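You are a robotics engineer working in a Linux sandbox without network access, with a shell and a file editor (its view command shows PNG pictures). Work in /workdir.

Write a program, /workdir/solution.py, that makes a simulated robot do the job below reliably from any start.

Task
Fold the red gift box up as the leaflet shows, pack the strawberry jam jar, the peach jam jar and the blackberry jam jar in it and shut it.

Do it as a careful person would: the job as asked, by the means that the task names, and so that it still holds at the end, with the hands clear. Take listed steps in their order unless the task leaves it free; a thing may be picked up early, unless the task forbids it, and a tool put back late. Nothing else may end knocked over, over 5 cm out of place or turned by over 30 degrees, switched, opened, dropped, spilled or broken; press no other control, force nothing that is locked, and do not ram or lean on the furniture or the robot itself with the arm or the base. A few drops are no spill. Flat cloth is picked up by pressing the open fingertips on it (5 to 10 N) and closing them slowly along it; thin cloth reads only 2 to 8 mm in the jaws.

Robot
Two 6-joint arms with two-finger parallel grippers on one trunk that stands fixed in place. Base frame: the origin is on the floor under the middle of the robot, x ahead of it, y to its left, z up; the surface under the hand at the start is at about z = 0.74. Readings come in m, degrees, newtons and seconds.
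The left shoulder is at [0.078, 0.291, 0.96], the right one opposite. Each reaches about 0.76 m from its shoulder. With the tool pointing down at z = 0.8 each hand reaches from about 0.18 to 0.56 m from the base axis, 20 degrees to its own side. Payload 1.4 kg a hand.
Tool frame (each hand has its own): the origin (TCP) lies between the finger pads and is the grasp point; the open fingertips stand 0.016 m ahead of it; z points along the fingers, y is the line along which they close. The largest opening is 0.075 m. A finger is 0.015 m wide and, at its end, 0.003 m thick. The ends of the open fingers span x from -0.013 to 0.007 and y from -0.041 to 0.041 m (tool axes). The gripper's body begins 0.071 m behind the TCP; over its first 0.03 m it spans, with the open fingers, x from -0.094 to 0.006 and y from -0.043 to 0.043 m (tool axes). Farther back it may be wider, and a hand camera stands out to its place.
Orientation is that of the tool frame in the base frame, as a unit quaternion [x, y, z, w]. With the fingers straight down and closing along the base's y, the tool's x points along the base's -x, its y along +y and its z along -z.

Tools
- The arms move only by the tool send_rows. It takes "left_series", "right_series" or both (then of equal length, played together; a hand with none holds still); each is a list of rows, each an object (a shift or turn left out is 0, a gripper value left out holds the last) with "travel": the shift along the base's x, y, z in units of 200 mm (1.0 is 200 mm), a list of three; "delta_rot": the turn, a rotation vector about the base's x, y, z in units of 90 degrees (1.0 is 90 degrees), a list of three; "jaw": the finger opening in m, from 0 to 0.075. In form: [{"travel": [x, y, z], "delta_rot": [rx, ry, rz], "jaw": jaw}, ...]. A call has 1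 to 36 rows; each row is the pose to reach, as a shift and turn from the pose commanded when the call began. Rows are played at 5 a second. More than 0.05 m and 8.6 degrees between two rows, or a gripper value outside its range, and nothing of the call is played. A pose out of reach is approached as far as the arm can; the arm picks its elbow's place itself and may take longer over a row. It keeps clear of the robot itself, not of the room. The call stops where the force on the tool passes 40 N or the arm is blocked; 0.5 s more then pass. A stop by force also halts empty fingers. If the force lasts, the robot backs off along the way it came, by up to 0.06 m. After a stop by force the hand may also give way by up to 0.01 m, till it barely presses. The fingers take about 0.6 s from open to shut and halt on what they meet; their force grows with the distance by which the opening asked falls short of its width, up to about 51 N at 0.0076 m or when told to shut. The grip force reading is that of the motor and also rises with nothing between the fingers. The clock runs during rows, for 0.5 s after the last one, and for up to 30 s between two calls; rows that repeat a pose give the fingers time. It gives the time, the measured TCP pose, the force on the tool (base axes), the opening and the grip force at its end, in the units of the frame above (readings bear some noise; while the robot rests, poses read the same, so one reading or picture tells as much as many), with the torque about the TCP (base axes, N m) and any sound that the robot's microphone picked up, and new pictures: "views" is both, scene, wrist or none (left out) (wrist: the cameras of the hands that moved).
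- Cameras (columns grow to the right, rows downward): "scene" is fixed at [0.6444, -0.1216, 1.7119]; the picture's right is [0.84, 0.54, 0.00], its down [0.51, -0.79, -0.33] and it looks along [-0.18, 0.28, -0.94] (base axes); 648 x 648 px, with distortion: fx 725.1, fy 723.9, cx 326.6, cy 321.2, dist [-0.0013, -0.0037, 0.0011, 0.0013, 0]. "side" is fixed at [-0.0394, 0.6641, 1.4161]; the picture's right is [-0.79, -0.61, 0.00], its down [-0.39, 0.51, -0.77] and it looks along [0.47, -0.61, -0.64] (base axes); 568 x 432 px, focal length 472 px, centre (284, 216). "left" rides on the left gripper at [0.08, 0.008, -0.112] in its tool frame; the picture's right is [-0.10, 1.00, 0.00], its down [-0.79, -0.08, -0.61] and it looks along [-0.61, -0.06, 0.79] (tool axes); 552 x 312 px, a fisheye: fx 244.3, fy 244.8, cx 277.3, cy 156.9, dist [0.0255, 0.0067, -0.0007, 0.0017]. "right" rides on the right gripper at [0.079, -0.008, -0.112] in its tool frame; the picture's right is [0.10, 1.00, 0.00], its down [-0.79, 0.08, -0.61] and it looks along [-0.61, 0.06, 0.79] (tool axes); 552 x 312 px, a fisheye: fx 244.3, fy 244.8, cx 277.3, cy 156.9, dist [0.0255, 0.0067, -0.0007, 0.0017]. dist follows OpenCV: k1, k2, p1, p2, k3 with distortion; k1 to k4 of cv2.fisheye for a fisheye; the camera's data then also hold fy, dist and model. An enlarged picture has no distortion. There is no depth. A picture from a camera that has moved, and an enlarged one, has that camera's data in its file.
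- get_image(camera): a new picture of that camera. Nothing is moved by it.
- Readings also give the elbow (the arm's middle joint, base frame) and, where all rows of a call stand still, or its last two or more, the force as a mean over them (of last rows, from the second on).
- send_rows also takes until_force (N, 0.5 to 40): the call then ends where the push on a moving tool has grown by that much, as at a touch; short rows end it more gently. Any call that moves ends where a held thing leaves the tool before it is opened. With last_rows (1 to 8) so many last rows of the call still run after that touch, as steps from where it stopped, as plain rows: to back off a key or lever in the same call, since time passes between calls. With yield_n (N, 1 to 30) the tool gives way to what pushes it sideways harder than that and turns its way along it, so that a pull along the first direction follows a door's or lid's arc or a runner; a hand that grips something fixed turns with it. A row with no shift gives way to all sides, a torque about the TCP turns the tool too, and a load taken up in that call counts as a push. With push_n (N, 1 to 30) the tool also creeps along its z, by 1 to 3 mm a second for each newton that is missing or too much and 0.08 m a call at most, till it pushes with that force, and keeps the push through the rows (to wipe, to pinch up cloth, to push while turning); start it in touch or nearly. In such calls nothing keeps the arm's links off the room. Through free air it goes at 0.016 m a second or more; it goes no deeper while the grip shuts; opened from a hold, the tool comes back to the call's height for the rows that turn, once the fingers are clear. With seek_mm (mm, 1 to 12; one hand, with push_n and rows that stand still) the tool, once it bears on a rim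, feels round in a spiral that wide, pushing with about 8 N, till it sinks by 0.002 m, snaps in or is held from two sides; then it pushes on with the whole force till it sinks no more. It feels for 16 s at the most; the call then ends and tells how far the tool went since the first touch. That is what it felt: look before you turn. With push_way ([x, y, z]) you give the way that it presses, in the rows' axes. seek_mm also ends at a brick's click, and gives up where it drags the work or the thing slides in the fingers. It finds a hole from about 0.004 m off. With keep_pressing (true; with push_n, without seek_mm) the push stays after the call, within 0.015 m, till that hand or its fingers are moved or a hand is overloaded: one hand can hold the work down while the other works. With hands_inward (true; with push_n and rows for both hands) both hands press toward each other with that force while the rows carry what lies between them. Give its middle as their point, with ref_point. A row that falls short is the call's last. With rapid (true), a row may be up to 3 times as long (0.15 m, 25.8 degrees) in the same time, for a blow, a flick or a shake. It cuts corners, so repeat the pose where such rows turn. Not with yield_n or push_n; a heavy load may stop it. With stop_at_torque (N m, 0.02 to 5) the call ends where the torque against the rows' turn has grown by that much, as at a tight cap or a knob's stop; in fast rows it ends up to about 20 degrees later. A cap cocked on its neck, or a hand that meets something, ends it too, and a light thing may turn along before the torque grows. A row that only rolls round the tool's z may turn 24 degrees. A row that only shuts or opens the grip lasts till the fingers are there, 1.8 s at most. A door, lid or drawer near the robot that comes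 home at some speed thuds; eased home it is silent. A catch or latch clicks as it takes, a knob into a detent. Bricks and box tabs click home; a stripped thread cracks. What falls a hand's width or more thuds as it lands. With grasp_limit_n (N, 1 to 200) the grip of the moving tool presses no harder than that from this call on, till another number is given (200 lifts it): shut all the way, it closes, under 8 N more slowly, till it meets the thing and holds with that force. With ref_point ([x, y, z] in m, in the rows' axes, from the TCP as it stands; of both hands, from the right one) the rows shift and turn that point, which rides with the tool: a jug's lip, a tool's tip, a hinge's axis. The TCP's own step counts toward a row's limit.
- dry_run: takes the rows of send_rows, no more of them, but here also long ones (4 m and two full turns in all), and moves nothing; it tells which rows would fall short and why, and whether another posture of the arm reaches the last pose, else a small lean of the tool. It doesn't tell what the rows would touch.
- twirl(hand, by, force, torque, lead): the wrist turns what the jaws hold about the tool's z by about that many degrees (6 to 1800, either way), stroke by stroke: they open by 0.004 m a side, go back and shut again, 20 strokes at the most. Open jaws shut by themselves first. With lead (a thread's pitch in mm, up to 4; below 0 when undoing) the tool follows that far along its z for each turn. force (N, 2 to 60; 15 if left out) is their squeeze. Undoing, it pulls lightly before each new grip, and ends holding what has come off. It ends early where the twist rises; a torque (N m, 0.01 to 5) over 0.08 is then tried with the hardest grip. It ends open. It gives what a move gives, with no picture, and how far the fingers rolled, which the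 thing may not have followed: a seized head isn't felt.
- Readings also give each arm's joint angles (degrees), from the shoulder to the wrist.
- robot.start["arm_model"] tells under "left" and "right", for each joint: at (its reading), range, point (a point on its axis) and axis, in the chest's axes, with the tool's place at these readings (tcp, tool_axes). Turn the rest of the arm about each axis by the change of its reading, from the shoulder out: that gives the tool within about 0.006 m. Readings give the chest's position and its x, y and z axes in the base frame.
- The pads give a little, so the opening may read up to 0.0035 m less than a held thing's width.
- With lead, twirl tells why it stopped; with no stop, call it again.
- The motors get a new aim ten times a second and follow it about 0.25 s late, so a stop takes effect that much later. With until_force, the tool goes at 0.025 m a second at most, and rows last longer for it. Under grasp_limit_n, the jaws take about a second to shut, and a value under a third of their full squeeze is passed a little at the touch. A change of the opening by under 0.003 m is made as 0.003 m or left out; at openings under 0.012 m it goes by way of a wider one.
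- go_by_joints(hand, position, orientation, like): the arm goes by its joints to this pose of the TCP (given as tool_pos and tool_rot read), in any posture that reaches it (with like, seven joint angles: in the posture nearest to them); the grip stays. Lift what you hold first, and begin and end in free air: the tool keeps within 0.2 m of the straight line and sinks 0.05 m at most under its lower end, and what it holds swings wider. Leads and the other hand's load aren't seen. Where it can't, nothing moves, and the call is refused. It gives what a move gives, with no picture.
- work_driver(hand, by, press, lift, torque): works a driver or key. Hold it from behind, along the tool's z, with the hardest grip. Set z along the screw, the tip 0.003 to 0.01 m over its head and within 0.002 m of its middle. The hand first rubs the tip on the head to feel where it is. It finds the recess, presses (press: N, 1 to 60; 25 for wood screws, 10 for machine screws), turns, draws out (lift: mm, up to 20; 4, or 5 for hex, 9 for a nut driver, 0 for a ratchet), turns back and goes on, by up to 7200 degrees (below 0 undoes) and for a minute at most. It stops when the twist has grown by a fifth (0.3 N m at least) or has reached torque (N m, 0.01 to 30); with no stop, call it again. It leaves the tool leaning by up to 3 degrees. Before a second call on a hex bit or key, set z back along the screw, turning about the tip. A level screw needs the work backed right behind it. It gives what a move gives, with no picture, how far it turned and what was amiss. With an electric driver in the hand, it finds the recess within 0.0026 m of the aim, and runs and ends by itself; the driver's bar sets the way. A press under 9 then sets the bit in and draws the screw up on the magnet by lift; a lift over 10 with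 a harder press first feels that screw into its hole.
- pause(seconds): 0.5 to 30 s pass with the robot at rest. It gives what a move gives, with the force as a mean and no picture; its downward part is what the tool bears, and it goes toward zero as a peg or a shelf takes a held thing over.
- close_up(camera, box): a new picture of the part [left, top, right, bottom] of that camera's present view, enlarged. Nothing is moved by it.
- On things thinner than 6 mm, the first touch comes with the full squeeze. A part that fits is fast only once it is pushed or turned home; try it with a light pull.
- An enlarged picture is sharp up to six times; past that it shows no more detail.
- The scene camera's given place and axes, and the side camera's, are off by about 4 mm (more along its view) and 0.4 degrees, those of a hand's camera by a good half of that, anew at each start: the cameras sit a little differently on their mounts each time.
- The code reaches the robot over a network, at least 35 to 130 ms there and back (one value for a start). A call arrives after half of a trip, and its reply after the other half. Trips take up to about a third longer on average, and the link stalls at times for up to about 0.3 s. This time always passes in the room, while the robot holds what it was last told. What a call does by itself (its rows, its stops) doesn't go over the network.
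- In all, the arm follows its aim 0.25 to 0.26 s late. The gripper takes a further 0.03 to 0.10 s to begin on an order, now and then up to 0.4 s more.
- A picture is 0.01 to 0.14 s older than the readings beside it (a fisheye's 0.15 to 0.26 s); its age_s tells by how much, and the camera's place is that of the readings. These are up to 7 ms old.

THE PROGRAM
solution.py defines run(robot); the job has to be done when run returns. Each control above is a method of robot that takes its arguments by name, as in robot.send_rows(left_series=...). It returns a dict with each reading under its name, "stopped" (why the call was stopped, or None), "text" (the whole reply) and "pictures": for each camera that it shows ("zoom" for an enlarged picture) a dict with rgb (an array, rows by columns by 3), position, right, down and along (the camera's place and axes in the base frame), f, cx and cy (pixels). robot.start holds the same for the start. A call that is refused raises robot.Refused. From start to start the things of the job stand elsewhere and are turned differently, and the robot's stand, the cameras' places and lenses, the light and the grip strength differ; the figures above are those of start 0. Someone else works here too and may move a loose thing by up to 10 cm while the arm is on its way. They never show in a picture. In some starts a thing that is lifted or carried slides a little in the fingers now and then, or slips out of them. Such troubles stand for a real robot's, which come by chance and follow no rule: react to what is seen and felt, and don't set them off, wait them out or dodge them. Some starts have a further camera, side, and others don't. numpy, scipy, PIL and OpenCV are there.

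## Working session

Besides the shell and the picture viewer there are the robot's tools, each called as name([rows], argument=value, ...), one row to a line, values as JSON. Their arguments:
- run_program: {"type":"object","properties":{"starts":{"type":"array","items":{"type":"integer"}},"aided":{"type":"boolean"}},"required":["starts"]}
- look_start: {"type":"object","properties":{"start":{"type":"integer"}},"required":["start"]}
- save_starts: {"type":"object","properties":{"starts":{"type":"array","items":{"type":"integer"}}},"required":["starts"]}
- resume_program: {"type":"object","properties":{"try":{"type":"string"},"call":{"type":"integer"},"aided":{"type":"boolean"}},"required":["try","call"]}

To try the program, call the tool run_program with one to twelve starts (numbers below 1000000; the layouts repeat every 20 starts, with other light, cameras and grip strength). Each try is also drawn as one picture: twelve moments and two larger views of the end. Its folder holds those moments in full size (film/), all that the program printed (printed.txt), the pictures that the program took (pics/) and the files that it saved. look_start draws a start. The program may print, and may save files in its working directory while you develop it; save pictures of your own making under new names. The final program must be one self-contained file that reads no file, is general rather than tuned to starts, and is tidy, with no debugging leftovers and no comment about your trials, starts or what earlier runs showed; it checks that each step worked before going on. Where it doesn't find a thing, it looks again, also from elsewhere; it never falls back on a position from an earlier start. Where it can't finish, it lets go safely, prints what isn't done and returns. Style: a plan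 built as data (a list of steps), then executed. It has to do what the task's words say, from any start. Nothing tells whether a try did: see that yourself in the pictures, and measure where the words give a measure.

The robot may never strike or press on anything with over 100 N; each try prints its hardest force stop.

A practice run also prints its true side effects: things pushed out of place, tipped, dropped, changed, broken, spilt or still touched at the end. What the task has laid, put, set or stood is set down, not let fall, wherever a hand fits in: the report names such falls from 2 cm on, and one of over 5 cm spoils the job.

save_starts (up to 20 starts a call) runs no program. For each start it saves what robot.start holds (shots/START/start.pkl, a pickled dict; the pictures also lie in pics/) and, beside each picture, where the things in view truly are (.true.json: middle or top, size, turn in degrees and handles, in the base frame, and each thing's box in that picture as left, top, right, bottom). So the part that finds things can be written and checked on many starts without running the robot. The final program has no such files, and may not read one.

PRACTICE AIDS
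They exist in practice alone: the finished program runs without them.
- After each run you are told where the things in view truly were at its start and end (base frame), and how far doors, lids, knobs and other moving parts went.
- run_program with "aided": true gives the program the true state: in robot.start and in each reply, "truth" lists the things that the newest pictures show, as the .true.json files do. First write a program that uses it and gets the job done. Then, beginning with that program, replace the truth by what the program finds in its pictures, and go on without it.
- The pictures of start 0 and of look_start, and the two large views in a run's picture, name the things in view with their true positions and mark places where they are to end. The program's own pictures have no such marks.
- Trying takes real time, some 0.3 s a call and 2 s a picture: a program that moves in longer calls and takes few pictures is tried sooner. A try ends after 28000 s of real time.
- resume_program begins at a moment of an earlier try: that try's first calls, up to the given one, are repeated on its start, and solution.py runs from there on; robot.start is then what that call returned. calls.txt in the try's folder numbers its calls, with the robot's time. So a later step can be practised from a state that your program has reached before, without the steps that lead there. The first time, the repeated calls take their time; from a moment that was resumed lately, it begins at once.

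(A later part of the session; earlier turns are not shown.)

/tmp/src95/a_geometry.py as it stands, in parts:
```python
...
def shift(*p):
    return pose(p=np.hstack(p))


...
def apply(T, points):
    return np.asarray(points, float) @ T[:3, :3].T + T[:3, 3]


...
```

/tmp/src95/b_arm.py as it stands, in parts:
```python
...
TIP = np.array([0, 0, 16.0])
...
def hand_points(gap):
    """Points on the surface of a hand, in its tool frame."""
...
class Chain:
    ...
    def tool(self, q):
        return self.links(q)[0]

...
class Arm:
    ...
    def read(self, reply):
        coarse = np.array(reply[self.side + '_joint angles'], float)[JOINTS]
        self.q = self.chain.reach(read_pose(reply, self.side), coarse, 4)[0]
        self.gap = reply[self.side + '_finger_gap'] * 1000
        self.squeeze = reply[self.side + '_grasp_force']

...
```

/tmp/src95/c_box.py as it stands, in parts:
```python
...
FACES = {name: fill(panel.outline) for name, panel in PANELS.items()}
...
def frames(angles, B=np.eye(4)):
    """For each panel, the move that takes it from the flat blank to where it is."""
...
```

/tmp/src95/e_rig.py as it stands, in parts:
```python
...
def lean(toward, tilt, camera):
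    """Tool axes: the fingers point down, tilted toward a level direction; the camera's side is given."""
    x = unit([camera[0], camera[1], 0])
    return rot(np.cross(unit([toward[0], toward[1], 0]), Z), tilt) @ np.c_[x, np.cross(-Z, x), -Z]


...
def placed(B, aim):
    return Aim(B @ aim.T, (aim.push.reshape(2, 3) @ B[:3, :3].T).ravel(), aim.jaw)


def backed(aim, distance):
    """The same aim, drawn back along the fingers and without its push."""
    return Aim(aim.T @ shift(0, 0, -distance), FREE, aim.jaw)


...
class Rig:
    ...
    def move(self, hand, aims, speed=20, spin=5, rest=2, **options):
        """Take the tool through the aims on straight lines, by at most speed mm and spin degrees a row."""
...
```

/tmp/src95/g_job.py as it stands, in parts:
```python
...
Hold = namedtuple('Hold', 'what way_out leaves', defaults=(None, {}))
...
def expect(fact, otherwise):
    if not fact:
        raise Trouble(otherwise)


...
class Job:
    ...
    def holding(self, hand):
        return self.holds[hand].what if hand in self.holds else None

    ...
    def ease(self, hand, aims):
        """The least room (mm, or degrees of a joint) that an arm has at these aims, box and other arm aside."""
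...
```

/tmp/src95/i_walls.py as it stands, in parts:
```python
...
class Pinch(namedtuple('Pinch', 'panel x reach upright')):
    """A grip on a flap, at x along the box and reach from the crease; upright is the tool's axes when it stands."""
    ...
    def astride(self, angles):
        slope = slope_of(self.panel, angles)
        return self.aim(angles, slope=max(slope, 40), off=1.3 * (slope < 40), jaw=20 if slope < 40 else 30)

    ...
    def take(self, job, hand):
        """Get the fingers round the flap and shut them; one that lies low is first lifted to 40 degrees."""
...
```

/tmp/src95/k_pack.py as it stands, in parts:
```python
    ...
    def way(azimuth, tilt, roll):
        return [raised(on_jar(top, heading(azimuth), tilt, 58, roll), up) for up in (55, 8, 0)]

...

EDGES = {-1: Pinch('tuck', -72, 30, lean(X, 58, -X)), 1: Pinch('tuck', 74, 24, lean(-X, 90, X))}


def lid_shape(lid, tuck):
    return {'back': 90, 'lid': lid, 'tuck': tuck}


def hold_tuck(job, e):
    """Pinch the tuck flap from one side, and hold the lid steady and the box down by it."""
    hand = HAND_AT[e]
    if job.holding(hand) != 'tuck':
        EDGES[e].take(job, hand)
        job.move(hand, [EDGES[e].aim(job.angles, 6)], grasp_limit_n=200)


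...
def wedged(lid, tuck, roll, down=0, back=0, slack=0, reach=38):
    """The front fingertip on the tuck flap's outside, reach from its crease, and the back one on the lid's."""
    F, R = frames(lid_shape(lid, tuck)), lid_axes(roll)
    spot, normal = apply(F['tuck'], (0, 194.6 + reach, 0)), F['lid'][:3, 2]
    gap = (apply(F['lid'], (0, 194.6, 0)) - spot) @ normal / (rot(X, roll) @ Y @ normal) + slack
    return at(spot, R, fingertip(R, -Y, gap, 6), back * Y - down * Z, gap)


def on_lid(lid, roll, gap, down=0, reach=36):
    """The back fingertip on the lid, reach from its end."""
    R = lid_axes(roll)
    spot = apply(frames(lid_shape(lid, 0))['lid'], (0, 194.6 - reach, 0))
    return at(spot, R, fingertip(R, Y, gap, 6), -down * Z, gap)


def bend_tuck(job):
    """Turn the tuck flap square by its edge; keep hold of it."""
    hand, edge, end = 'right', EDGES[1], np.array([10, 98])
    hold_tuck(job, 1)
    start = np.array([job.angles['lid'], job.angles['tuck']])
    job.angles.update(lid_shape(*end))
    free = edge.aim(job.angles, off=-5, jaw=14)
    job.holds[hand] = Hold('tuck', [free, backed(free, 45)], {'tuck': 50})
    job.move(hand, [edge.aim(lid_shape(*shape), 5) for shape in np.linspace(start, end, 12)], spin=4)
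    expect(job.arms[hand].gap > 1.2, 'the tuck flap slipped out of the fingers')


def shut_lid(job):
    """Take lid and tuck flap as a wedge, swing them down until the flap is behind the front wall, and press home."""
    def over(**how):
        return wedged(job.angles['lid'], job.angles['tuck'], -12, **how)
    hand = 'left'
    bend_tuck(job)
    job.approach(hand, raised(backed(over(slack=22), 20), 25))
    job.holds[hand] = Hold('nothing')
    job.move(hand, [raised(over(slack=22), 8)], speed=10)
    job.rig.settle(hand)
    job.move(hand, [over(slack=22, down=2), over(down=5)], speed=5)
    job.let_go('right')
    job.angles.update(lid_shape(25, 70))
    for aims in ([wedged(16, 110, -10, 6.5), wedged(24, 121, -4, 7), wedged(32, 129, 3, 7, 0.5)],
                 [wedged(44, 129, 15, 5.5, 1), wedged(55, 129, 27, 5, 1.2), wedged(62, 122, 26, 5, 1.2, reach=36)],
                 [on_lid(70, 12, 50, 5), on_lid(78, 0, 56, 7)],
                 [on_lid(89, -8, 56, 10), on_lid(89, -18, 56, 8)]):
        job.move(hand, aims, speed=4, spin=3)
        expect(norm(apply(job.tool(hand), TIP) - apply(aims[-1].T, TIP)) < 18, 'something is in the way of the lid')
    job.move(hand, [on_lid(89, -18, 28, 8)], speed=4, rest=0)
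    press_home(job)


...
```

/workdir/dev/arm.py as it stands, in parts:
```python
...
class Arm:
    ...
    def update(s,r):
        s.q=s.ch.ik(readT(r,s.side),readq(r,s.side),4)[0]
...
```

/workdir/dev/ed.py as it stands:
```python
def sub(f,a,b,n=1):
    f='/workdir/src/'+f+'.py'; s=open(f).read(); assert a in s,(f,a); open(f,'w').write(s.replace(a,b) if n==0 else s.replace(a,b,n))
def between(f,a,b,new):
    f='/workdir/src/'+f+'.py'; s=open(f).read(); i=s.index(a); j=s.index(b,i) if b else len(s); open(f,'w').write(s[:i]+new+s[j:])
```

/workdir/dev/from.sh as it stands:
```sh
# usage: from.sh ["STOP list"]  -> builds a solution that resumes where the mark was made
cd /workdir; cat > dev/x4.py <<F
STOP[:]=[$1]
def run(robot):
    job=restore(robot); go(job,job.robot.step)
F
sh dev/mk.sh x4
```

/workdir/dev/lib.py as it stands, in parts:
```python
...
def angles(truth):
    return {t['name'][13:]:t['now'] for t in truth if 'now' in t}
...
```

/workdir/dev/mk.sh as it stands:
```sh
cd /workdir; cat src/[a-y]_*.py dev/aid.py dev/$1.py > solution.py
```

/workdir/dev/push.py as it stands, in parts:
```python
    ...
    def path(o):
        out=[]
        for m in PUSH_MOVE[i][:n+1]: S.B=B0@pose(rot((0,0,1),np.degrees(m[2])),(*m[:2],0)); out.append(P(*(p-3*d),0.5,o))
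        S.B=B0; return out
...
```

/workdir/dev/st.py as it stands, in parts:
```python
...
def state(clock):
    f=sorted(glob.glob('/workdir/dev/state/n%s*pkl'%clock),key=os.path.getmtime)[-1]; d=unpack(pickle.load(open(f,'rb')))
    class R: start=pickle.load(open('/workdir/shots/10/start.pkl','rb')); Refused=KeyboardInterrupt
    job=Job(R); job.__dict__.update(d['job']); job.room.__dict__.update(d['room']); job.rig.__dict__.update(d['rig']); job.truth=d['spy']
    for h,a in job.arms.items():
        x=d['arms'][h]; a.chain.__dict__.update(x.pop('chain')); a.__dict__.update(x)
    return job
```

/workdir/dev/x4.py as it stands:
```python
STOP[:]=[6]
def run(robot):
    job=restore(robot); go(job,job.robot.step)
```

```bash
cd /workdir; cat src/c_box.py; sed -n 1,225p src/b_arm.py
```

```text
# ---------------------------------------------------------------- the box

Panel = namedtuple('Panel', 'parent crease axis outline')
END = {-1: 'L', 1: 'R'}
HAND_AT = {-1: 'left', 1: 'right'}
CARD = 3.0


def cut_blank():
    """The panels of the flat blank, each after the one that it hangs on."""
    def across(half):
        return half + [(-x, y) for x, y in half[::-1] if x]

    def along(half):
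        return half + [(x, -y) for x, y in half[::-1]]
    panels = {
        'base': (None, (0, 0), X, across([(90.7, -46.6), (90.7, 46.6)])),
        'front': ('base', (0, -46.6), -X,
                  across([(0, -93.4), (5.4, -95), (9.3, -99), (11, -104.2), (87.5, -104.2), (87.5, -46.6)])),
        'back': ('base', (0, 46.6), X, across([(87.5, 46.6), (87.5, 104.4)])),
        'lid': ('back', (0, 104.4), X, across([(80, 104.4), (80, 194.6)])),
        'tuck': ('lid', (0, 194.6), X,
                 across([(74.6, 194.6), (74.6, 223), (73, 231.8), (68.3, 238.8), (61.3, 243.6), (52.4, 245.2)]))}
    ear = [(87.4, 49.8), (125.4, 49.8), (129.4, 53.9), (129.4, 86.5), (104.6, 101.1), (87.4, 102.2)]
    wing = [(79.4, 107.2), (87, 108.6), (95.5, 112.2), (103.5, 117.8), (112, 125.5), (120, 134.5),
            (127.9, 145.2), (127.9, 170.2), (79.4, 187.3)]
    for e, end in END.items():
        for name, parent, crease, outline in (
                ('front ear', 'front', 87.4, [(x, -y) for x, y in ear]),
                ('back ear', 'back', 87.4, ear),
                ('wing', 'lid', 79.4, wing),
                ('outer', 'base', 90.7, along([(90.7, 46.8), (96, 47.8), (149.2, 47.8)])),
                ('top', 'outer' + end, 149.2, along([(149.2, 43.7), (155.7, 43.7)])),
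                ('inner', 'top' + end, 155.7, along([(155.7, 43.7), (211, 40.7), (211, 10), (214, 8.2)]))):
            panels[name + end] = (parent, (e * crease, 0), -e * Y, [(e * x, y) for x, y in outline])
    for name, (parent, crease, axis, outline) in panels.items():
        anticlockwise = int(np.sign(cv2.contourArea(np.array(outline, 'f4'), True)))
        panels[name] = Panel(parent, np.r_[crease, CARD / 2], axis,
                             np.array([(*p, CARD / 2) for p in outline[::anticlockwise]]))
    return panels


def fill(outline, step=5):
    """Points all over a panel."""
    low, high = outline.min(0), outline.max(0)
    contour = outline[:, :2].astype('f4')
    grid = [(x, y, CARD / 2) for x in np.arange(low[0], high[0], step) for y in np.arange(low[1], high[1], step)
            if cv2.pointPolygonTest(contour, (float(x), float(y)), False) > 0]
    return np.vstack([polyline([*outline, outline[0]], step), *grid])


def stretches():
    """The rims of the panels, and of the label outside the lid, in short pieces.

    Each comes with its panel's number, whether it is cut and not creased, and whether it is the label's.
    """
    for number, (name, panel) in enumerate(PANELS.items()):
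        creases = [p for other, p in PANELS.items() if p.parent and name in (other, p.parent)]
        for outline in [panel.outline] + [LABEL] * (name == 'lid'):
            rim = polyline([*outline, outline[0]], 7)
            for ends in np.stack([rim[:-1], rim[1:]], 1):
                cut = all(norm(np.cross(ends - p.crease, p.axis)) > 0.2 for p in creases)
                yield ends, number, cut, outline is LABEL


PANELS = cut_blank()
LABEL = np.array([(x, 149.5 + y, CARD / 2) for x, y in (
    (48, -21), (44, -25.3), (-44, -25.3), (-48, -21), (-48, 21), (-44, 25.3), (44, 25.3), (48, 21))])
FACES = {name: fill(panel.outline) for name, panel in PANELS.items()}
RIM, OWNER, CUT, PRINTED = map(np.array, zip(*stretches()))
FLAT = {}       # the angles of the folds, by panel; one that is left out is flat


def frames(angles, B=np.eye(4)):
    """For each panel, the move that takes it from the flat blank to where it is."""
    out = {}
    for name, panel in PANELS.items():
        R = rot(panel.axis, angles.get(name, 0))
        out[name] = out.get(panel.parent, B) @ pose(R, panel.crease - R @ panel.crease)
    return out


def surface(angles, B=np.eye(4)):
    return np.vstack([apply(T, FACES[name]) for name, T in frames(angles, B).items()])


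def lineage(name):
    return [name] + lineage(PANELS[name].parent) if name else []


def slope_of(name, angles):
    return sum(angles.get(panel, 0) for panel in lineage(name))


def face(name, angles):
    """A panel's crease, its direction away from the crease and its inner normal, in the box frame."""
    panel, T = PANELS[name], frames(angles)[name]
    return apply(T, panel.crease), T[:3, :3] @ np.cross(Z, panel.axis), T[:3, 2]


# ---------------------------------------------------------------- the arms

JOINTS = [0, 1, 3, 4, 5, 6]
STIFFNESS = np.array([80, 80, 80, 10, 10, 10.0])      # of the joints, N m per radian
LINK_WEIGHTS = np.array([1.47, 0.98, 0.47, 0.4, 0.7]) * 9.81
# How far a joint trails its command: by friction, by more of it for each N m, by weight that is not made up for.
FRICTION = np.array([0.31, 0.1, 0.1, 0.6, 0.54, 0.6])
GEAR_FRICTION = np.array([0, 0.118, 0.16, 0.78, 0.9, 0.7])
DROOP = np.array([0, 0.008, 0.043, 0, 0, 0])
# What lies between a motor's reading and its link: sag per N m, free play, backlash.
SAG = np.array([0, 0.045, 0.01, 0.35, 0.2, 0.3])
PLAY = np.array([0, 0, 0, 0.15, 0.15, 0.15])
BACKLASH = np.array([0.14, 0.06, 0.02, 0.075, 0.09, 0.12])
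# The unknowns of an arm: the pose of its foot, its joints' offsets, the pose of its camera.
ERROR_MEAN = np.r_[0, 0, -1.3, 0, -0.8, 0, 0, 0.55, np.zeros(10)]
ERROR_SPREAD = np.r_[14, 6, 2, 0.25, 0.3, 0.35, 0.35, 0.15, 0.35, 2.2, 1.7, 1.6, 2.3, 1.3, 2, 0.2, 0.2, 0.2]
FREE = np.zeros(6)
TIP = np.array([0, 0, 16.0])
OPEN = 75
LINK_RADIUS = 42
LEAST_SHUT = 9.5    # the fingers may miss an order to shut that comes in small steps
MOST_GIVE = 78      # commanded much farther beyond what it presses on, an arm counts as blocked


def read_pose(reply, side):
    return pose(Rotation.from_quat(reply[side + '_tool_rot']).as_matrix(),
                np.multiply(reply[side + '_tool_pos'], 1000))


def camera_pose(picture):
    axes = np.c_[picture['right'], picture['down'], picture['along']]
    return pose(Rotation.from_matrix(axes).as_matrix(), np.multiply(picture['position'], 1000))


@lru_cache(maxsize=None)
def hand_points(gap):
    """Points on the surface of a hand, in its tool frame."""
    parts = []
    for s in (-1, 1):
        for z, y, back in (((16, -15, -32, -50, -68), (0, 0, 2, 4, 4), (-6, -38, -55, -94, -94)),
                           ((16, -10, -32, -50, -68), (2.5, 7, 18, 27, 27), (-6, -32, -55, -94, -94))):
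            for t in (0, 0.33, 0.67, 1):
                parts.append(np.c_[6 + t * (np.array(back) - 6), s * (gap / 2 + np.array(y)), z])
    rack = max(44, 65 - gap / 2)
    for z, front, back, y in ((-64, 6, -94, 44), (-86, 6, -94, 44), (-68, -5, -85, rack), (-86, -5, -85, rack)):
        parts.append([(front, y, z), (front, -y, z), (back, -y, z), (back, y, z), (front, y, z)])
    parts += [[(-44 + 29 * cos(a), 29 * sin(a), z) for z in (-86, -200)] for a in range(0, 360, 60)]
    parts.append([(-15, 0, -123), (75, 0, -123)])
    parts += [[(85 + x, y, -121 + z) for y in (-19, 19)] for x, z in ((15, 0), (-15, 0), (0, 15), (0, -15))]
    return np.vstack([polyline(part, 13) for part in parts])


class Chain:
    """The kinematics of one arm, as its motors read."""

    def __init__(self, start, side):
        model = start['arm_model'][side]
        chest = pose(np.array(start['chest axes']).T, np.multiply(start['chest position'], 1000))
        self.q0 = np.array(model['at'])[JOINTS]
        self.limits = np.array(model['range'])[JOINTS]
        self.points = apply(chest, np.array(model['point'])[JOINTS] * 1000)
        self.axes = unit(np.array(model['axis'])[JOINTS] @ chest[:3, :3].T)
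        axes = Rotation.from_matrix(chest[:3, :3] @ np.array(model['tool_axes']).T).as_matrix()
        self.T0 = pose(axes, apply(chest, np.multiply(model['tcp'], 1000)))

    def links(self, q):
        """The tool's pose and each joint's place and axis."""
        R, p, points, axes = np.eye(3), np.zeros(3), [], []
        for point, axis, angle in zip(self.points, self.axes, q - self.q0):
            points.append(R @ point + p)
            axes.append(R @ axis)
            Q = rot(axis, angle)
            p, R = p + R @ (point - Q @ point), R @ Q
        return pose(R, p) @ self.T0, np.array(points), np.array(axes)

    def tool(self, q):
        return self.links(q)[0]

    def jacobian(self, q):
        """The tool's pose and its motion (m, radians) for a radian of each joint."""
        T, points, axes = self.links(q)
        return T, np.vstack([np.cross(axes, T[:3, 3] - points).T / 1000, axes.T])

    def load(self, q, push=FREE):
        """Joint torques (N m) from the arm's weight, less those of a push by the tool."""
        T, P, axes = self.links(q)
        centres = np.array([(P[1] + P[2]) / 2, (P[2] + P[3]) / 2, (P[3] + P[4]) / 2, P[5],
                            apply(T, [-35, 0, -110])])
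        torque = np.zeros(6)
        for j in range(1, 6):
            lever = LINK_WEIGHTS[j - 1:] @ (centres[j - 1:] - P[j]) / 1000
            torque[j] = axes[j, 1] * lever[0] - axes[j, 0] * lever[1]
        return torque - self.jacobian(q)[1].T @ push if push.any() else torque

    def reach(self, G, q, rounds=30):
        """Joint angles near q that give the pose G, and by how much they miss it."""
        weight = np.array([1, 1, 1, 0.2, 0.2, 0.2])
        for _ in range(rounds):
            T, J = self.jacobian(q)
            miss = weight * np.r_[(G[:3, 3] - T[:3, 3]) / 1000, np.radians(turn_of(G[:3, :3] @ T[:3, :3].T))]
            if norm(miss) < 2e-5:
                break
            J = J * weight[:, None]
            step = np.degrees(np.linalg.solve(J.T @ J + 1e-5 * np.eye(6), J.T @ miss))
            q = np.clip(q + step * min(1, 25 / (max(abs(step)) + 1e-9)), *self.limits.T)
        return q, norm(miss) * 1000

    def posture(self, G):
        """The elbow-up joint angles for a pose, in closed form; None out of reach."""
        P, A = self.points, self.axes
        out0 = np.cross(A[1], Z)
        out0 *= np.sign(out0 @ (P[3] - P[0]))
        across0, z0, z = np.cross(Z, out0), self.T0[:3, 2], G[:3, 2]
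        wrist0 = P[5] + A[5] * ((P[4] - P[5]) @ A[5])
        wrist = apply(G @ inv(self.T0), wrist0)
        out = unit((wrist - P[0]) * [1, 1, 0])

        def plane(v, way):
            return complex(v @ way, -v[2])
        upper, fore, last = (plane(v, out0) for v in (P[2] - P[1], P[3] - P[2], wrist0 - P[3]))
        hand = plane(z, out) / (abs(plane(z, out)) + 1e-12) * abs(last)
        span = plane(wrist - P[0], out) - plane(P[1] - P[0], out0) - hand
        k = (abs(upper) ** 2 + abs(span) ** 2 - abs(fore) ** 2) / (2 * abs(upper) * abs(span))
        if abs(k) >= 1:
            return None
        elbow = span / abs(span) * abs(upper) * np.exp(-1j * np.arccos(k))
        t = np.angle([elbow / upper, (span - elbow) / fore, hand / last])
        change = np.degrees([np.arctan2(out @ across0, out @ out0), t[0], t[1] - t[0], t[2] - t[1],
                             np.arcsin(z0 @ across0) - np.arcsin(np.clip(z @ np.cross(Z, out), -1, 1)), 0])
        sign = np.sign((A * [Z, across0, across0, across0, np.cross(across0, wrist0 - P[3]), z0]).sum(1))
        change *= sign
        rest = self.tool(self.q0 + change)[:3, :3].T @ G[:3, :3]
        change[5] = sign[5] * np.degrees(np.arctan2(rest[1, 0], rest[0, 0]))
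        middle = self.limits.mean(1)
        return (self.q0 + change - middle + 180) % 360 - 180 + middle

    def margin(self, q):
        """How far a posture is from the nearest joint limit, or from an elbow that is nearly straight."""
        return -99 if q is None else min((q - self.limits[:, 0]).min(), (self.limits[:, 1] - q).min(), q[2] - 32)

    def from_trunk(self, q, gap):
        """How far the hand stays out of the space that the robot keeps free round its stand and shoulders."""
        points = apply(self.tool(q), hand_points(round(gap)))
        shoulders = self.points[0, :2] * [[1, 1], [1, -1]]
        stand = np.hypot(np.maximum(points[:, 0] - 155, 0), np.maximum(points[:, 2] - 895, 0)) - 18
        columns = np.hypot(cdist(points[:, :2], shoulders).min(1), np.maximum(points[:, 2] - 1050, 0)) - 100
        return min(stand.min(), columns.min())


Row = namedtuple('Row', 'command q way push jaw')


class Arm:
    """One arm: where its tool truly is, and what to command to get it somewhere."""

    def __init__(self, start, side):
        self.side, self.chain = side, Chain(start, side)
        self.errors = ERROR_MEAN
        self.mount = inv(read_pose(start, side)) @ camera_pose(start['pictures'][side])
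        self.read(start)
        self.row = Row(read_pose(start, side), self.q, np.zeros(6), FREE, OPEN)
        self.bias, self.cargo = np.zeros(6), np.zeros((0, 3))

    def read(self, reply):
        coarse = np.array(reply[self.side + '_joint angles'], float)[JOINTS]
        self.q = self.chain.reach(read_pose(reply, self.side), coarse, 4)[0]
        self.gap = reply[self.side + '_finger_gap'] * 1000
        self.squeeze = reply[self.side + '_grasp_force']

    def true_pose(self, q, way=0.0, push=FREE, errors=None):
        """The tool's true pose at readings q; way tells how each joint last turned."""
        e = self.errors if errors is None else errors
        load = self.chain.load(q, push)
        bent = q + e[6:12] + SAG * (load - [0, 8, 5, 0, 0, 0]) + PLAY * np.tanh(load / 0.1) - BACKLASH * way
        foot = shift(self.chain.points[0])
        return foot @ twist(e[:6]) @ inv(foot) @ self.chain.tool(bent)

    def camera(self, q, way, push=FREE, errors=None):
        e = self.errors if errors is None else errors
        return self.true_pose(q, way, push, e) @ twist(e[12:]) @ self.mount

    @property
    def now(self):
        return self.true_pose(self.q, self.row.way, self.row.push)

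    @property
    def aim(self):
        return self.true_pose(self.row.q, self.row.way, self.row.push)

    def posture(self, G):
        """About the readings at which the tool truly has the pose G; None out of reach."""
        q = self.chain.posture(G @ shift(0, 0, -10))
        return q if q is None else self.chain.posture(G @ inv(self.true_pose(q)) @ self.chain.tool(q))

    def solve(self, G, q, way=0.0, push=FREE):
        """The readings near q at which the tool truly has the pose G."""
        for _ in range(3):
            q, miss = self.chain.reach(G @ inv(self.true_pose(q, way, push)) @ self.chain.tool(q), q)
        if miss > 3:
            raise Cramped(f'out of the {self.side} arm\'s reach')
        return q

    def give(self, q, push):
        """How far the soft joints have to be commanded beyond q for a push."""
        if not push.any():
            return np.zeros(6)
        T, J = self.chain.jacobian(q)
        give = np.degrees(J.T @ push / STIFFNESS)
        return give * min(1, MOST_GIVE / (apart(T, self.chain.tool(q + give))[0] + 1e-9))

    def make_row(self, q, way, push, jaw):
        """Command beyond q by what joint friction and the wanted push take up, as far as the robot allows."""
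        load, give = self.chain.load(q, push), self.give(q, push)
        asked = q + way * (FRICTION + GEAR_FRICTION * abs(load)) - DROOP * load + self.bias
        while norm(give) > 1 and self.chain.from_trunk(asked + give, jaw) < 2:
            give *= 0.93
        return Row(self.chain.tool(np.clip(asked + give, *self.chain.limits.T)), q, way, push, jaw)

    def body(self, q, gap):
        """Points on the hand and what it carries, and points along the middle of the links."""
        joints = self.chain.links(q)[1]
        links = np.vstack([np.linspace(a, b, 8) for a, b in zip(joints[1:5], joints[2:6])])
        return apply(self.true_pose(q), np.vstack([hand_points(round(gap)), self.cargo])), links
```

```bash
cd /workdir; cat > dev/lidstat.py <<'E'
import glob,re,sys
for d in sorted(sum((glob.glob(f'/workdir/runs/{r}_start*') for r in sys.argv[1:]),[])):
    try: t=open(d+'/log.txt').read()
    except: continue
    if '## 8 tuck' not in t: continue
    t=t[t.index('## 8 tuck'):]; t=t[:t.index('MARK')] if 'MARK' in t else t
    L=[l for l in t.split('\n') if 'shut_lid' in l]; lid=tuck=None; out=[]; last=None
    for l in L:
        m=re.search(r'lid=(-?\d+)',l); lid=m[1] if m else lid
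        m=re.search(r'tuck=(-?\d+)',l); tuck=m[1] if m else tuck
        n=l.split()[0]
        if n==last: continue
        last=n
        e=re.search(r' l\(([^)]*)\) e\(([^)]*)\) g([\d.]+)',l); b=re.search(r'box ([-\d]+),([-\d]+)',l)
        if e: out.append('%s/%s e%s b%s'%(lid,tuck,','.join(e[2].split(',')[1:]),b[2] if b else 0))
    print(d[-3:],' | '.join(o.ljust(20) for o in out[1:-1]))
E
python3 dev/lidstat.py 093 095
```

```text
200 15/95 e3,0 b3        | 40/119 e-4,-1 b6     | 64/116 e0,0 b6       | 83/96 e4,-5 b3       | 92/88 e4,-1 b3       | 92/88 e-1,-1 b2     
201 14/95 e5,0 b2        | 46/109 e-11,-3 b6    | 71/104 e-6,-4 b7     | 83/96 e7,-6 b6       | 92/88 e6,-2 b6       | 92/88 e1,-2 b6      
203 14/95 e5,0 b0        | 37/123 e-2,-0 b5     | 62/119 e1,1 b5       | 84/96 e2,-6 b-2      | 92/88 e2,-2 b-2      | 92/88 e-5,-2 b-2    
204 13/96 e4,1 b0        | 35/125 e-1,-1 b5     | 58/123 e3,3 b5       | 81/98 e4,-4 b-3      | 92/88 e5,-1 b-3      | 92/88 e-1,-2 b-5    
205 12/96 e3,-0 b2       | 34/125 e-0,1 b4      | 60/120 e2,2 b4       | 82/96 e5,-5 b2       | 92/88 e6,-2 b2       | 92/88 e-1,-2 b-3    
206 11/97 e4,0 b0        | 40/122 e-8,-2 b0     | 66/115 e-2,-2 b2     | 83/96 e5,-5 b0       | 92/88 e6,-1 b0       | 92/88 e-0,-1 b-3    
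207 15/94 e4,-1 b0       | 39/120 e-5,-1 b4     | 64/114 e-1,0 b5      | 81/98 e3,-4 b0       | 92/88 e3,-2 b0       | 92/88 e-2,-2 b-1    
208 13/95 e4,-0 b0       | 40/113 e-9,-0 b3     | 68/107 e-6,-3 b4     | 84/95 e-0,-7 b-3     | 92/88 e1,-3 b-3      | 92/88 e-4,-3 b-4    
209 12/97 e6,2 b0        | 39/116 e-5,0 b6      | 64/112 e-1,0 b6      | 84/95 e4,-6 b2       | 92/88 e4,-1 b2       | 92/88 e-2,-1 b-2    
210 15/94 e3,0 b2        | 36/124 e-2,-1 b5     | 62/119 e2,0 b5       | 82/97 e4,-5 b0       | 92/88 e4,-2 b0       | 92/88 e-2,-2 b-5    
211 13/94 e-0,0 b0       | 13/95 e3,0 b0        | 39/120 e-6,-1 b2     | 65/115 e-2,-1 b3     | 84/95 e-0,-7 b-3     | 92/88 e1,-2 b-3      | 92/88 e-7,-3 b-6    
212 12/97 e3,-1 b0       | 34/128 e-1,-2 b2     | 59/124 e2,2 b2       | 84/96 e0,-6 b-5      | 92/88 e1,-2 b-5      | 92/88 e-5,-2 b-8    
213 15/92 e1,-1 b-2      | 15/94 e-0,-2 b-2     | 38/125 e-7,-3 b0     | 65/119 e-4,-3 b0     | 83/96 e-0,-7 b-6     | 92/88 e0,-3 b-6      | 92/88 e-5,-4 b-6    
214 14/95 e3,-0 b0       | 39/118 e-4,-0 b5     | 64/114 e1,-1 b6      | 83/96 e4,-6 b2       | 92/88 e4,-2 b2       | 92/88 e-2,-2 b-0    
215 14/95 e6,2 b0        | 41/116 e-5,-1 b7     | 66/110 e-1,-1 b7     | 84/96 e6,-6 b8       | 92/88 e5,-2 b8       | 92/88 e-2,-2 b8     
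216 14/96 e4,-1 b2       | 38/125 e-3,-3 b4     | 59/122 e3,1 b4       | 76/101 e12,-3 b4     | 92/88 e11,-3 b4      | 92/88 e5,-2 b2      
217 16/92 e3,-1 b0       | 38/118 e-6,0 b4      | 66/109 e-5,-2 b4     | 83/96 e2,-6 b-2      | 92/88 e2,-2 b-2      | 92/88 e-5,-2 b-6    
218 14/95 e4,0 b0        | 38/126 e-3,-3 b2     | 61/120 e1,-0 b3      | 82/97 e4,-5 b-2      | 92/88 e5,-2 b-2      | 92/88 e-0,-1 b-3    
219 15/93 e3,0 b3        | 40/116 e-6,1 b7      | 69/108 e-3,-2 b7     | 83/96 e6,-5 b7       | 92/88 e4,-1 b7       | 92/88 e-2,-1 b7     
220 13/96 e3,-1 b0       | 38/123 e-3,-2 b5     | 62/118 e1,1 b6       | 83/96 e6,-6 b5       | 92/88 e5,-2 b5       | 92/88 e-1,-2 b5     
221 13/96 e3,-1 b3       | 30/132 e1,-2 b2      | 55/126 e4,3 b2       | 77/74 e7,-2 b0       | 84/60 e6,2 b0        | 84/58 e-0,3 b-7     
222 16/92 e5,-0 b2       | 39/119 e-5,-2 b5     | 63/116 e0,0 b5       | 83/96 e6,-6 b4       | 92/88 e6,-2 b4       | 92/88 e-0,-2 b0     
223 13/95 e2,-0 b0       | 38/120 e-3,0 b5      | 64/117 e1,-0 b6      | 83/96 e7,-5 b5       | 92/88 e6,-2 b5       | 92/88 e-0,-2 b5     
```

```bash
cd /workdir; python3 - <<'E'
import sys; sys.path.insert(0,'dev')
from ed import *
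sub('k_pack',"""EDGES = {-1: Pinch('tuck', -72, 30, lean(X, 58, -X)), 1: Pinch('tuck', 74, 24, lean(-X, 90, X))}
""","""EDGES = {-1: Pinch('tuck', -72, 30, lean(X, 58, -X)), 1: Pinch('tuck', 74, 24, lean(-X, 90, X))}
LOW_EDGE = EDGES[1]._replace(upright=lean(-X, 90, -X))      # the hand turned over, for a lid that hangs forward
""")
sub('k_pack',"""    hand, edge, end = 'right', EDGES[1], np.array([10, 98])
    hold_tuck(job, 1)
    start = np.array([job.angles['lid'], job.angles['tuck']])
    job.angles.update(lid_shape(*end))
    free = edge.aim(job.angles, off=-5, jaw=14)
    job.holds[hand] = Hold('tuck', [free, backed(free, 45)], {'tuck': 50})
    job.move(hand, [edge.aim(lid_shape(*shape), 5) for shape in np.linspace(start, end, 12)], spin=4)
""","""    def way(edge):
        shapes = np.linspace([job.angles['lid'], job.angles['tuck']], [10, 98], 12)
        return [edge.aim(lid_shape(*shape), 5) for shape in shapes]
    hand, edge = 'right', EDGES[1]
    if job.holding(hand) != 'tuck':
        edge = max(edge, LOW_EDGE, key=lambda edge: job.ease(hand, [placed(job.B, aim) for aim in way(edge)]))
        edge.take(job, hand)
    aims = way(edge)
    job.angles.update(lid_shape(10, 98))
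    free = edge.aim(job.angles, off=-5, jaw=14)
    job.holds[hand] = Hold('tuck', [free, backed(free, 45)], {'tuck': 50})
    job.move(hand, aims, spin=4)
""")
between('k_pack',"""    for aims in ([wedged(16, 110, -10, 6.5)""","""    job.move(hand, [on_lid(89, -18, 28, 8)], speed=4, rest=0)""","""    pushed_off = stroke(wedged(16, 110, -10, 6.5), wedged(24, 121, -4, 7), wedged(32, 129, 3, 7, 0.5))
    stroke(wedged(44, 129, 15, 5.5, 1), wedged(55, 129, 27, 5, 1.2), wedged(62, 122, 26, 5, 1.2, reach=36),
           on_lid(70, 20, 40, 5, reach=40), back=np.clip(pushed_off - 2, -3, 8))
    stroke(on_lid(75, 8, 53, 6), on_lid(79, 0, 56, 7))
    stroke(on_lid(89, -8, 56, 10), on_lid(89, -18, 56, 8))
""")
sub('k_pack',"""        return wedged(job.angles['lid'], job.angles['tuck'], -12, **how)
    hand = 'left'
""","""        return wedged(job.angles['lid'], job.angles['tuck'], -12, **how)

    def stroke(*aims, back=0):
        \"\"\"Gives how far to the front of its aim the card's spring leaves the hand.\"\"\"
        job.move(hand, [placed(shift(0, back, 0), aim) for aim in aims], speed=4, spin=3)
        miss = apply(job.tool(hand), TIP) - apply(aims[-1].T, TIP)
        expect(norm(miss) < 18, 'something is in the way of the lid')
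        return -miss[1]
    hand = 'left'
""")
E
sed -n '/^def bend_tuck/,/^def press_home/p' src/k_pack.py
cat > /tmp/t5.py <<'E'
exec(open('/workdir/dev/st.py').read())
job=state('998.7_'); print({k:round(v) for k,v in job.angles.items()})
for edge in (EDGES[1],LOW_EDGE):
    shapes=[lid_shape(*s) for s in np.linspace([job.angles['lid'],job.angles['tuck']],[10,98],6)]
    for name,aim,ang in [('over',edge.over(job.angles),job.angles),('astride',edge.astride(job.angles),job.angles)]+[('way',edge.aim(s,5),{**job.angles,**s}) for s in shapes]:
        P=apply(aim.T,hand_points(round(aim.jaw)))
        F=frames(ang); d={n:cdist(P,apply(T,FACES[n])).min() for n,T in F.items() if n!='tuck'}; k=min(d,key=d.get)
        print(name,round(job.ease('right',[placed(job.B,aim)])),k,round(d[k]))
    L=apply(wedged(10,98,-12,slack=22).T,hand_points(64)); print('hands',cdist(L,P).min())
E
python3 /tmp/t5.py
```

```text
def bend_tuck(job):
    """Turn the tuck flap square by its edge; keep hold of it."""
    def way(edge):
        shapes = np.linspace([job.angles['lid'], job.angles['tuck']], [10, 98], 12)
        return [edge.aim(lid_shape(*shape), 5) for shape in shapes]
    hand, edge = 'right', EDGES[1]
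    if job.holding(hand) != 'tuck':
        edge = max(edge, LOW_EDGE, key=lambda edge: job.ease(hand, [placed(job.B, aim) for aim in way(edge)]))
        edge.take(job, hand)
    aims = way(edge)
    job.angles.update(lid_shape(10, 98))
    free = edge.aim(job.angles, off=-5, jaw=14)
    job.holds[hand] = Hold('tuck', [free, backed(free, 45)], {'tuck': 50})
    job.move(hand, aims, spin=4)
    expect(job.arms[hand].gap > 1.2, 'the tuck flap slipped out of the fingers')


def shut_lid(job):
    """Take lid and tuck flap as a wedge, swing them down until the flap is behind the front wall, and press home."""
    def over(**how):
        return wedged(job.angles['lid'], job.angles['tuck'], -12, **how)

    def stroke(*aims, back=0):
        """Gives how far to the front of its aim the card's spring leaves the hand."""
        job.move(hand, [placed(shift(0, back, 0), aim) for aim in aims], speed=4, spin=3)
        miss = apply(job.tool(hand), TIP) - apply(aims[-1].T, TIP)
        expect(norm(miss) < 18, 'something is in the way of the lid')
        return -miss[1]
    hand = 'left'
    bend_tuck(job)
    job.approach(hand, raised(backed(over(slack=22), 20), 25))
    job.holds[hand] = Hold('nothing')
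    job.move(hand, [raised(over(slack=22), 8)], speed=10)
    job.rig.settle(hand)
    job.move(hand, [over(slack=22, down=2), over(down=5)], speed=5)
    job.let_go('right')
    job.angles.update(lid_shape(25, 70))
    pushed_off = stroke(wedged(16, 110, -10, 6.5), wedged(24, 121, -4, 7), wedged(32, 129, 3, 7, 0.5))
    stroke(wedged(44, 129, 15, 5.5, 1), wedged(55, 129, 27, 5, 1.2), wedged(62, 122, 26, 5, 1.2, reach=36),
           on_lid(70, 20, 40, 5, reach=40), back=np.clip(pushed_off - 2, -3, 8))
    stroke(on_lid(75, 8, 53, 6), on_lid(79, 0, 56, 7))
    stroke(on_lid(89, -8, 56, 10), on_lid(89, -18, 56, 8))
    job.move(hand, [on_lid(89, -18, 28, 8)], speed=4, rest=0)
    press_home(job)


def press_home(job):
{'front': 91, 'tuck': 57, 'back': 91, 'lid': 52, 'innerR': 97, 'innerL': 96, 'back earR': 90, 'front earR': 90, 'outerR': 91, 'topR': 86, 'back earL': 90, 'front earL': 90, 'outerL': 90, 'topL': 84, 'wingR': 93, 'wingL': 91}
over -12 lid 28
astride -11 wingR 9
way -10 wingR 18
way -7 wingR 15
way -4 wingR 13
way -1 wingR 11
way 2 wingR 9
way 4 wingR 6
hands 48.25082547743751
over 8 lid 28
astride 8 wingR 3
way 9 lid 3
way 12 lid 3
way 15 lid 2
way 17 lid 1
way 19 lid 1
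way 19 lid 0
hands 48.25082547743751
```

```bash
cd /workdir; python3 - <<'E'
import sys; sys.path.insert(0,'dev')
from ed import *
sub('k_pack',"""LOW_EDGE = EDGES[1]._replace(upright=lean(-X, 90, -X))      # the hand""","""LOW_EDGE = Pinch('tuck', 74, 35, lean(-X, 90, -X))      # the hand""")
E
python3 /tmp/t5.py | tail -9; sh dev/from.sh
```

```text
over 6 lid 34
astride 6 wingR 3
way 7 lid 5
way 9 lid 5
way 12 lid 5
way 15 lid 5
way 18 lid 5
way 19 lid 5
hands 48.23848234900571
```

resume_program(try="095_start221", call=512, aided=true)

```text
start 221: the program ran to its end; ended at 1215 s after 161 calls; force stops 0; side effects: none; picture: runs/096_start221/film.png
truly, at the start (base frame, m): red gift box middle [0.367, 0.307, 0.741], turned -71.0 degrees; strawberry jam jar middle [0.284, -0.089, 0.761], turned -83.0 degrees; red gift box inside top [0.371, 0.308, 0.743], turned -71.0 degrees; peach jam jar middle [0.358, -0.079, 0.761], turned -83.0 degrees; blackberry jam jar middle [0.432, -0.069, 0.761], turned -83.0 degrees; red gift box front wall middle [0.296, 0.282, 0.741], turned to 0.0 degrees (shut 90.0, open 0.0); red gift box right front ear middle [0.333, 0.181, 0.741], turned to -0.0 degrees (shut 90.0, open 0.0); red gift box right outer wall middle [0.407, 0.194, 0.741], turned to -0.0 degrees (shut 90.0, open 0.0); red gift box right wall top middle [0.418, 0.163, 0.741], turned to -0.0 degrees (shut 90.0, open 0.0); red gift box back wall middle [0.438, 0.332, 0.741], turned to -0.0 degrees (shut 90.0, open 0.0); red gift box right back ear middle [0.473, 0.23, 0.741], turned to 0.0 degrees (shut 90.0, open 0.0); red gift box right inner wall middle [0.428, 0.134, 0.741], turned to -0.0 degrees (shut 90.0, open 0.0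); red gift box left front ear middle [0.261, 0.383, 0.741], turned to -0.0 degrees (shut 90.0, open 0.0); red gift box left outer wall middle [0.327, 0.42, 0.741], turned to -0.0 degrees (shut 90.0, open 0.0); red gift box left back ear middle [0.401, 0.433, 0.741], turned to 0.0 degrees (shut 90.0, open 0.0); red gift box lid middle [0.508, 0.357, 0.741], turned to -0.0 degrees (shut 90.0, open 0.0)
truly, at the end (base frame, m): red gift box middle [0.569, -0.017, 0.741], turned -82.0 degrees; red gift box inside top [0.573, -0.017, 0.743], turned -82.0 degrees; blackberry jam jar middle [0.563, 0.043, 0.76], turned -60.0 degrees
truly, parts that move: red gift box front wall turns from 90 (shut) to 0 (open) degrees: 0 at the start, 0 to 151.5 on the way, 90.5 at the end; red gift box right front ear turns from 90 (shut) to 0 (open) degrees: -0 at the start, -34.3 to 172 on the way, 89.4 at the end; red gift box right outer wall turns from 90 (shut) to 0 (open) degrees: -0 at the start, -0.1 to 90.6 on the way, 89.6 at the end; red gift box right wall top turns from 90 (shut) to 0 (open) degrees: -0 at the start, -1.1 to 99.4 on the way, 82.8 at the end; red gift box back wall turns from 90 (shut) to 0 (open) degrees: -0 at the start, -0.1 to 138.9 on the way, 89.9 at the end; red gift box right back ear turns from 90 (shut) to 0 (open) degrees: 0 at the start, -5.2 to 165 on the way, 89.4 at the end; red gift box right inner wall turns from 90 (shut) to 0 (open) degrees: -0 at the start, -0 to 110.1 on the way, 96.4 at the end; red gift box left front ear turns from 90 (shut) to 0 (open) degrees: -0 at the start, -34.3 to 172 on the way, 89.4 at the end
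Could not tuck the lid in: 0.07625112193343975 is not a number from 0 to 0.075.
Could not move the box to where the hands can work on it: the left fingers shut to 0.0 mm.
Could not move the box to where the hands can work on it: the left fingers shut to 0.0 mm.
Could not move the box to where the hands can work on it: the left fingers shut to 0.0 mm.
Could not move the box to where the hands can work on it: the left fingers shut to 0.0 mm.
Could not move the box to where the hands can work on it: the left fingers shut to 0.0 mm.
Not done: tuck the lid in.
```

```bash
cd /workdir; head -24 runs/096_start221/log.txt | cut -c1-250; sed -n 1,120p src/a_geometry.py
```

```text
## 8 tuck the lid in [404. 159. -80.]
513 1006s approach/travel r(104,-63,122) e(-1,-1,0) g30.0
516 1009s bend_tuck/take r(91,-63,99) e(-1,-1,-1) g30.0
517 1011s bend_tuck/take r(56,-63,99) e(-1,-1,-1) g30.0
518 1014s take/pinch r(55,-62,99) e(-2,1,-1) g2.3 S30 box -0,2,1,0,0
519 1017s shut_lid/bend_tuck r(56,-44,120) e(1,-16,-18) g2.5 S31 r(-3,-1,3) back=89 lid=40 tuck=66 box 1,22,4,1,0 straw(48,3,38)t0 peach(-0,4,38)t0 black(-52,3,38)t0
520 1021s approach/travel l(-7,8,175) e(1,-1,-1) g64.9 box 2,23,4,0,0
   LOOK 525 [ -0.4 -14.   -0.2] 0.80 back:89-11 lid:40+11 calls 5
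525 1021s action/shut_lid l(-7,8,175) e(1,-1,-1) g64.9 box 0,14,0,0,0
526 1025s let_go/release l(-7,8,175) e(2,-1,-0) g74.8 box 0,14,0,0,0
527 1026s recover/let_go l(-39,23,221) e(0,3,1) g74.8 box 0,14,0,1,0
528 1028s recover/let_go r(60,-21,137) e(-2,-0,-5) g14.1 lid=30 box 41,14,2,0,0 black(-53,3,38)t0
   LOOK 530 [-1.  -5.2 -0.7] 0.78 calls 2
UNFINISHED {'front': 91, 'tuck': 65, 'back': 86, 'lid': 33, 'innerR': 97, 'innerL': 96, 'back earR': 90, 'front earR': 90, 'outerR': 91, 'topR': 86, 'back earL': 90, 'front earL': 90, 'outerL': 90, 'topL': 84, 'wingR': 94, 'wingL': 91}
MARK  531 1031.0
## 8 move the box to where the hands can work on it [431. 122. -75.]
533 1045s park/travel r(617,-105,224) e(1,-1,0) g13.9 lid=39 tuck=59 box 55,-39,-22,8,4 black(-55,2,42)t4
534 1049s approach/travel l(-38,-27,100) e(-1,-2,-1) g30.2 lid=62 tuck=81 box 59,-33,-18,8,5
540 1055s views_all_round/travel l(-238,-96,253) e(-0,1,-1) g30.0 lid=49 tuck=74 box 59,-33,-18,8,5 peach(-3,1,46)t5
   LOOK 543 [ 0.5 -2.4 -0.2] 0.68 wingL:91-7 calls 9
544 1061s approach/travel l(5,-62,101) e(-4,-6,-1) g30.0 lid=67 box 4,11,2,9,5 black(-56,1,42)t5
550 1066s views_all_round/travel l(-246,-96,254) e(0,1,1) g30.0 lid=49 box 4,11,2,9,5
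   LOOK 553 [ 0.9 -0.8 -0.4] 0.73 front:90-7 wingL:91-9 calls 9
554 1072s approach/travel l(15,-60,103) e(-0,-8,1) g30.0 lid=67 box -2,6,2,8,5 black(-57,1,42)t5
"""Fold the red gift box, pack the three jam jars in it and shut it.

Lengths are in mm, angles in degrees, forces in N.  Poses are 4 x 4 matrices.
The box frame has x along the box (to its right), y toward the lid and z up
from the table.  An end of the box is -1 (left) or +1 (right).
"""
from collections import Counter, namedtuple
from contextlib import suppress
from functools import lru_cache
from itertools import product

import cv2
import numpy as np
from numpy.linalg import inv, norm
from scipy.sparse.csgraph import dijkstra
from scipy.spatial import cKDTree
from scipy.spatial.distance import cdist
from scipy.spatial.transform import Rotation

TABLE = 740.0
X, Y, Z = np.eye(3)
HANDS = ('left', 'right')
OTHER = {'left': 'right', 'right': 'left'}


class Trouble(Exception):
    """A step did not go as planned; it may be tried again."""


class Cramped(Trouble):
    """An arm cannot get to where it is wanted."""


# ---------------------------------------------------------------- geometry

def unit(v):
    v = np.asarray(v, float)
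    return v / (norm(v, axis=-1, keepdims=True) + 1e-12)


def sin(angle):
    return np.sin(np.radians(angle))


def cos(angle):
    return np.cos(np.radians(angle))


def heading(angle):
    return np.array([cos(angle), sin(angle), 0.0])


def rot(axis, angle):
    x, y, z = axis
    K = np.array([[0, -z, y], [z, 0, -x], [-y, x, 0.0]])
    return np.eye(3) + sin(angle) * K + (1 - cos(angle)) * K @ K


def turn_of(R):
    return np.degrees(Rotation.from_matrix(R).as_rotvec())


def pose(R=np.eye(3), p=(0, 0, 0)):
    T = np.eye(4)
    T[:3, :3], T[:3, 3] = R, p
    return T


def shift(*p):
    return pose(p=np.hstack(p))


def twist(x):
    return pose(rot(unit(x[3:]), norm(x[3:])), x[:3])


def apply(T, points):
    return np.asarray(points, float) @ T[:3, :3].T + T[:3, 3]


def on_table(x, y, yaw):
    return pose(rot(Z, yaw), (x, y, TABLE))


def place_of(T):
    return np.array([T[0, 3], T[1, 3], np.degrees(np.arctan2(T[1, 0], T[0, 0]))])


def apart(A, B):
    """Distance and angle between two poses."""
    return norm(B[:3, 3] - A[:3, 3]), norm(turn_of(B[:3, :3] @ A[:3, :3].T))


def blend(A, B, t):
    w = turn_of(B[:3, :3] @ A[:3, :3].T)
    return pose(rot(unit(w), t * norm(w)) @ A[:3, :3], A[:3, 3] + t * (B[:3, 3] - A[:3, 3]))


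def polyline(corners, step):
    return np.vstack([np.linspace(a, b, int(norm(np.subtract(b, a)) / step) + 1, endpoint=False)
                      for a, b in zip(corners, corners[1:])] + [corners[-1]])


def solve_robustly(residuals, start, scale, spread, mean=0.0, rounds=3):
    """Least squares that discounts outliers, with a Gaussian prior on the unknowns."""
    x, spread = np.array(start, float), np.asarray(spread, float)
    for _ in range(rounds):
        r = residuals(x)
        J = np.array([(residuals(x + d) - r) / 1e-3 for d in np.eye(len(x)) * 1e-3]).T
        w = 1 / (scale ** 2 + r ** 2)
        H = J.T @ (J * w[:, None]) + np.diag(spread ** -2.0)
        x = x - np.linalg.solve(H, J.T @ (w * r) + (x - mean) / spread ** 2)
    return x, residuals(x), np.sqrt(np.diag(inv(H)))
```

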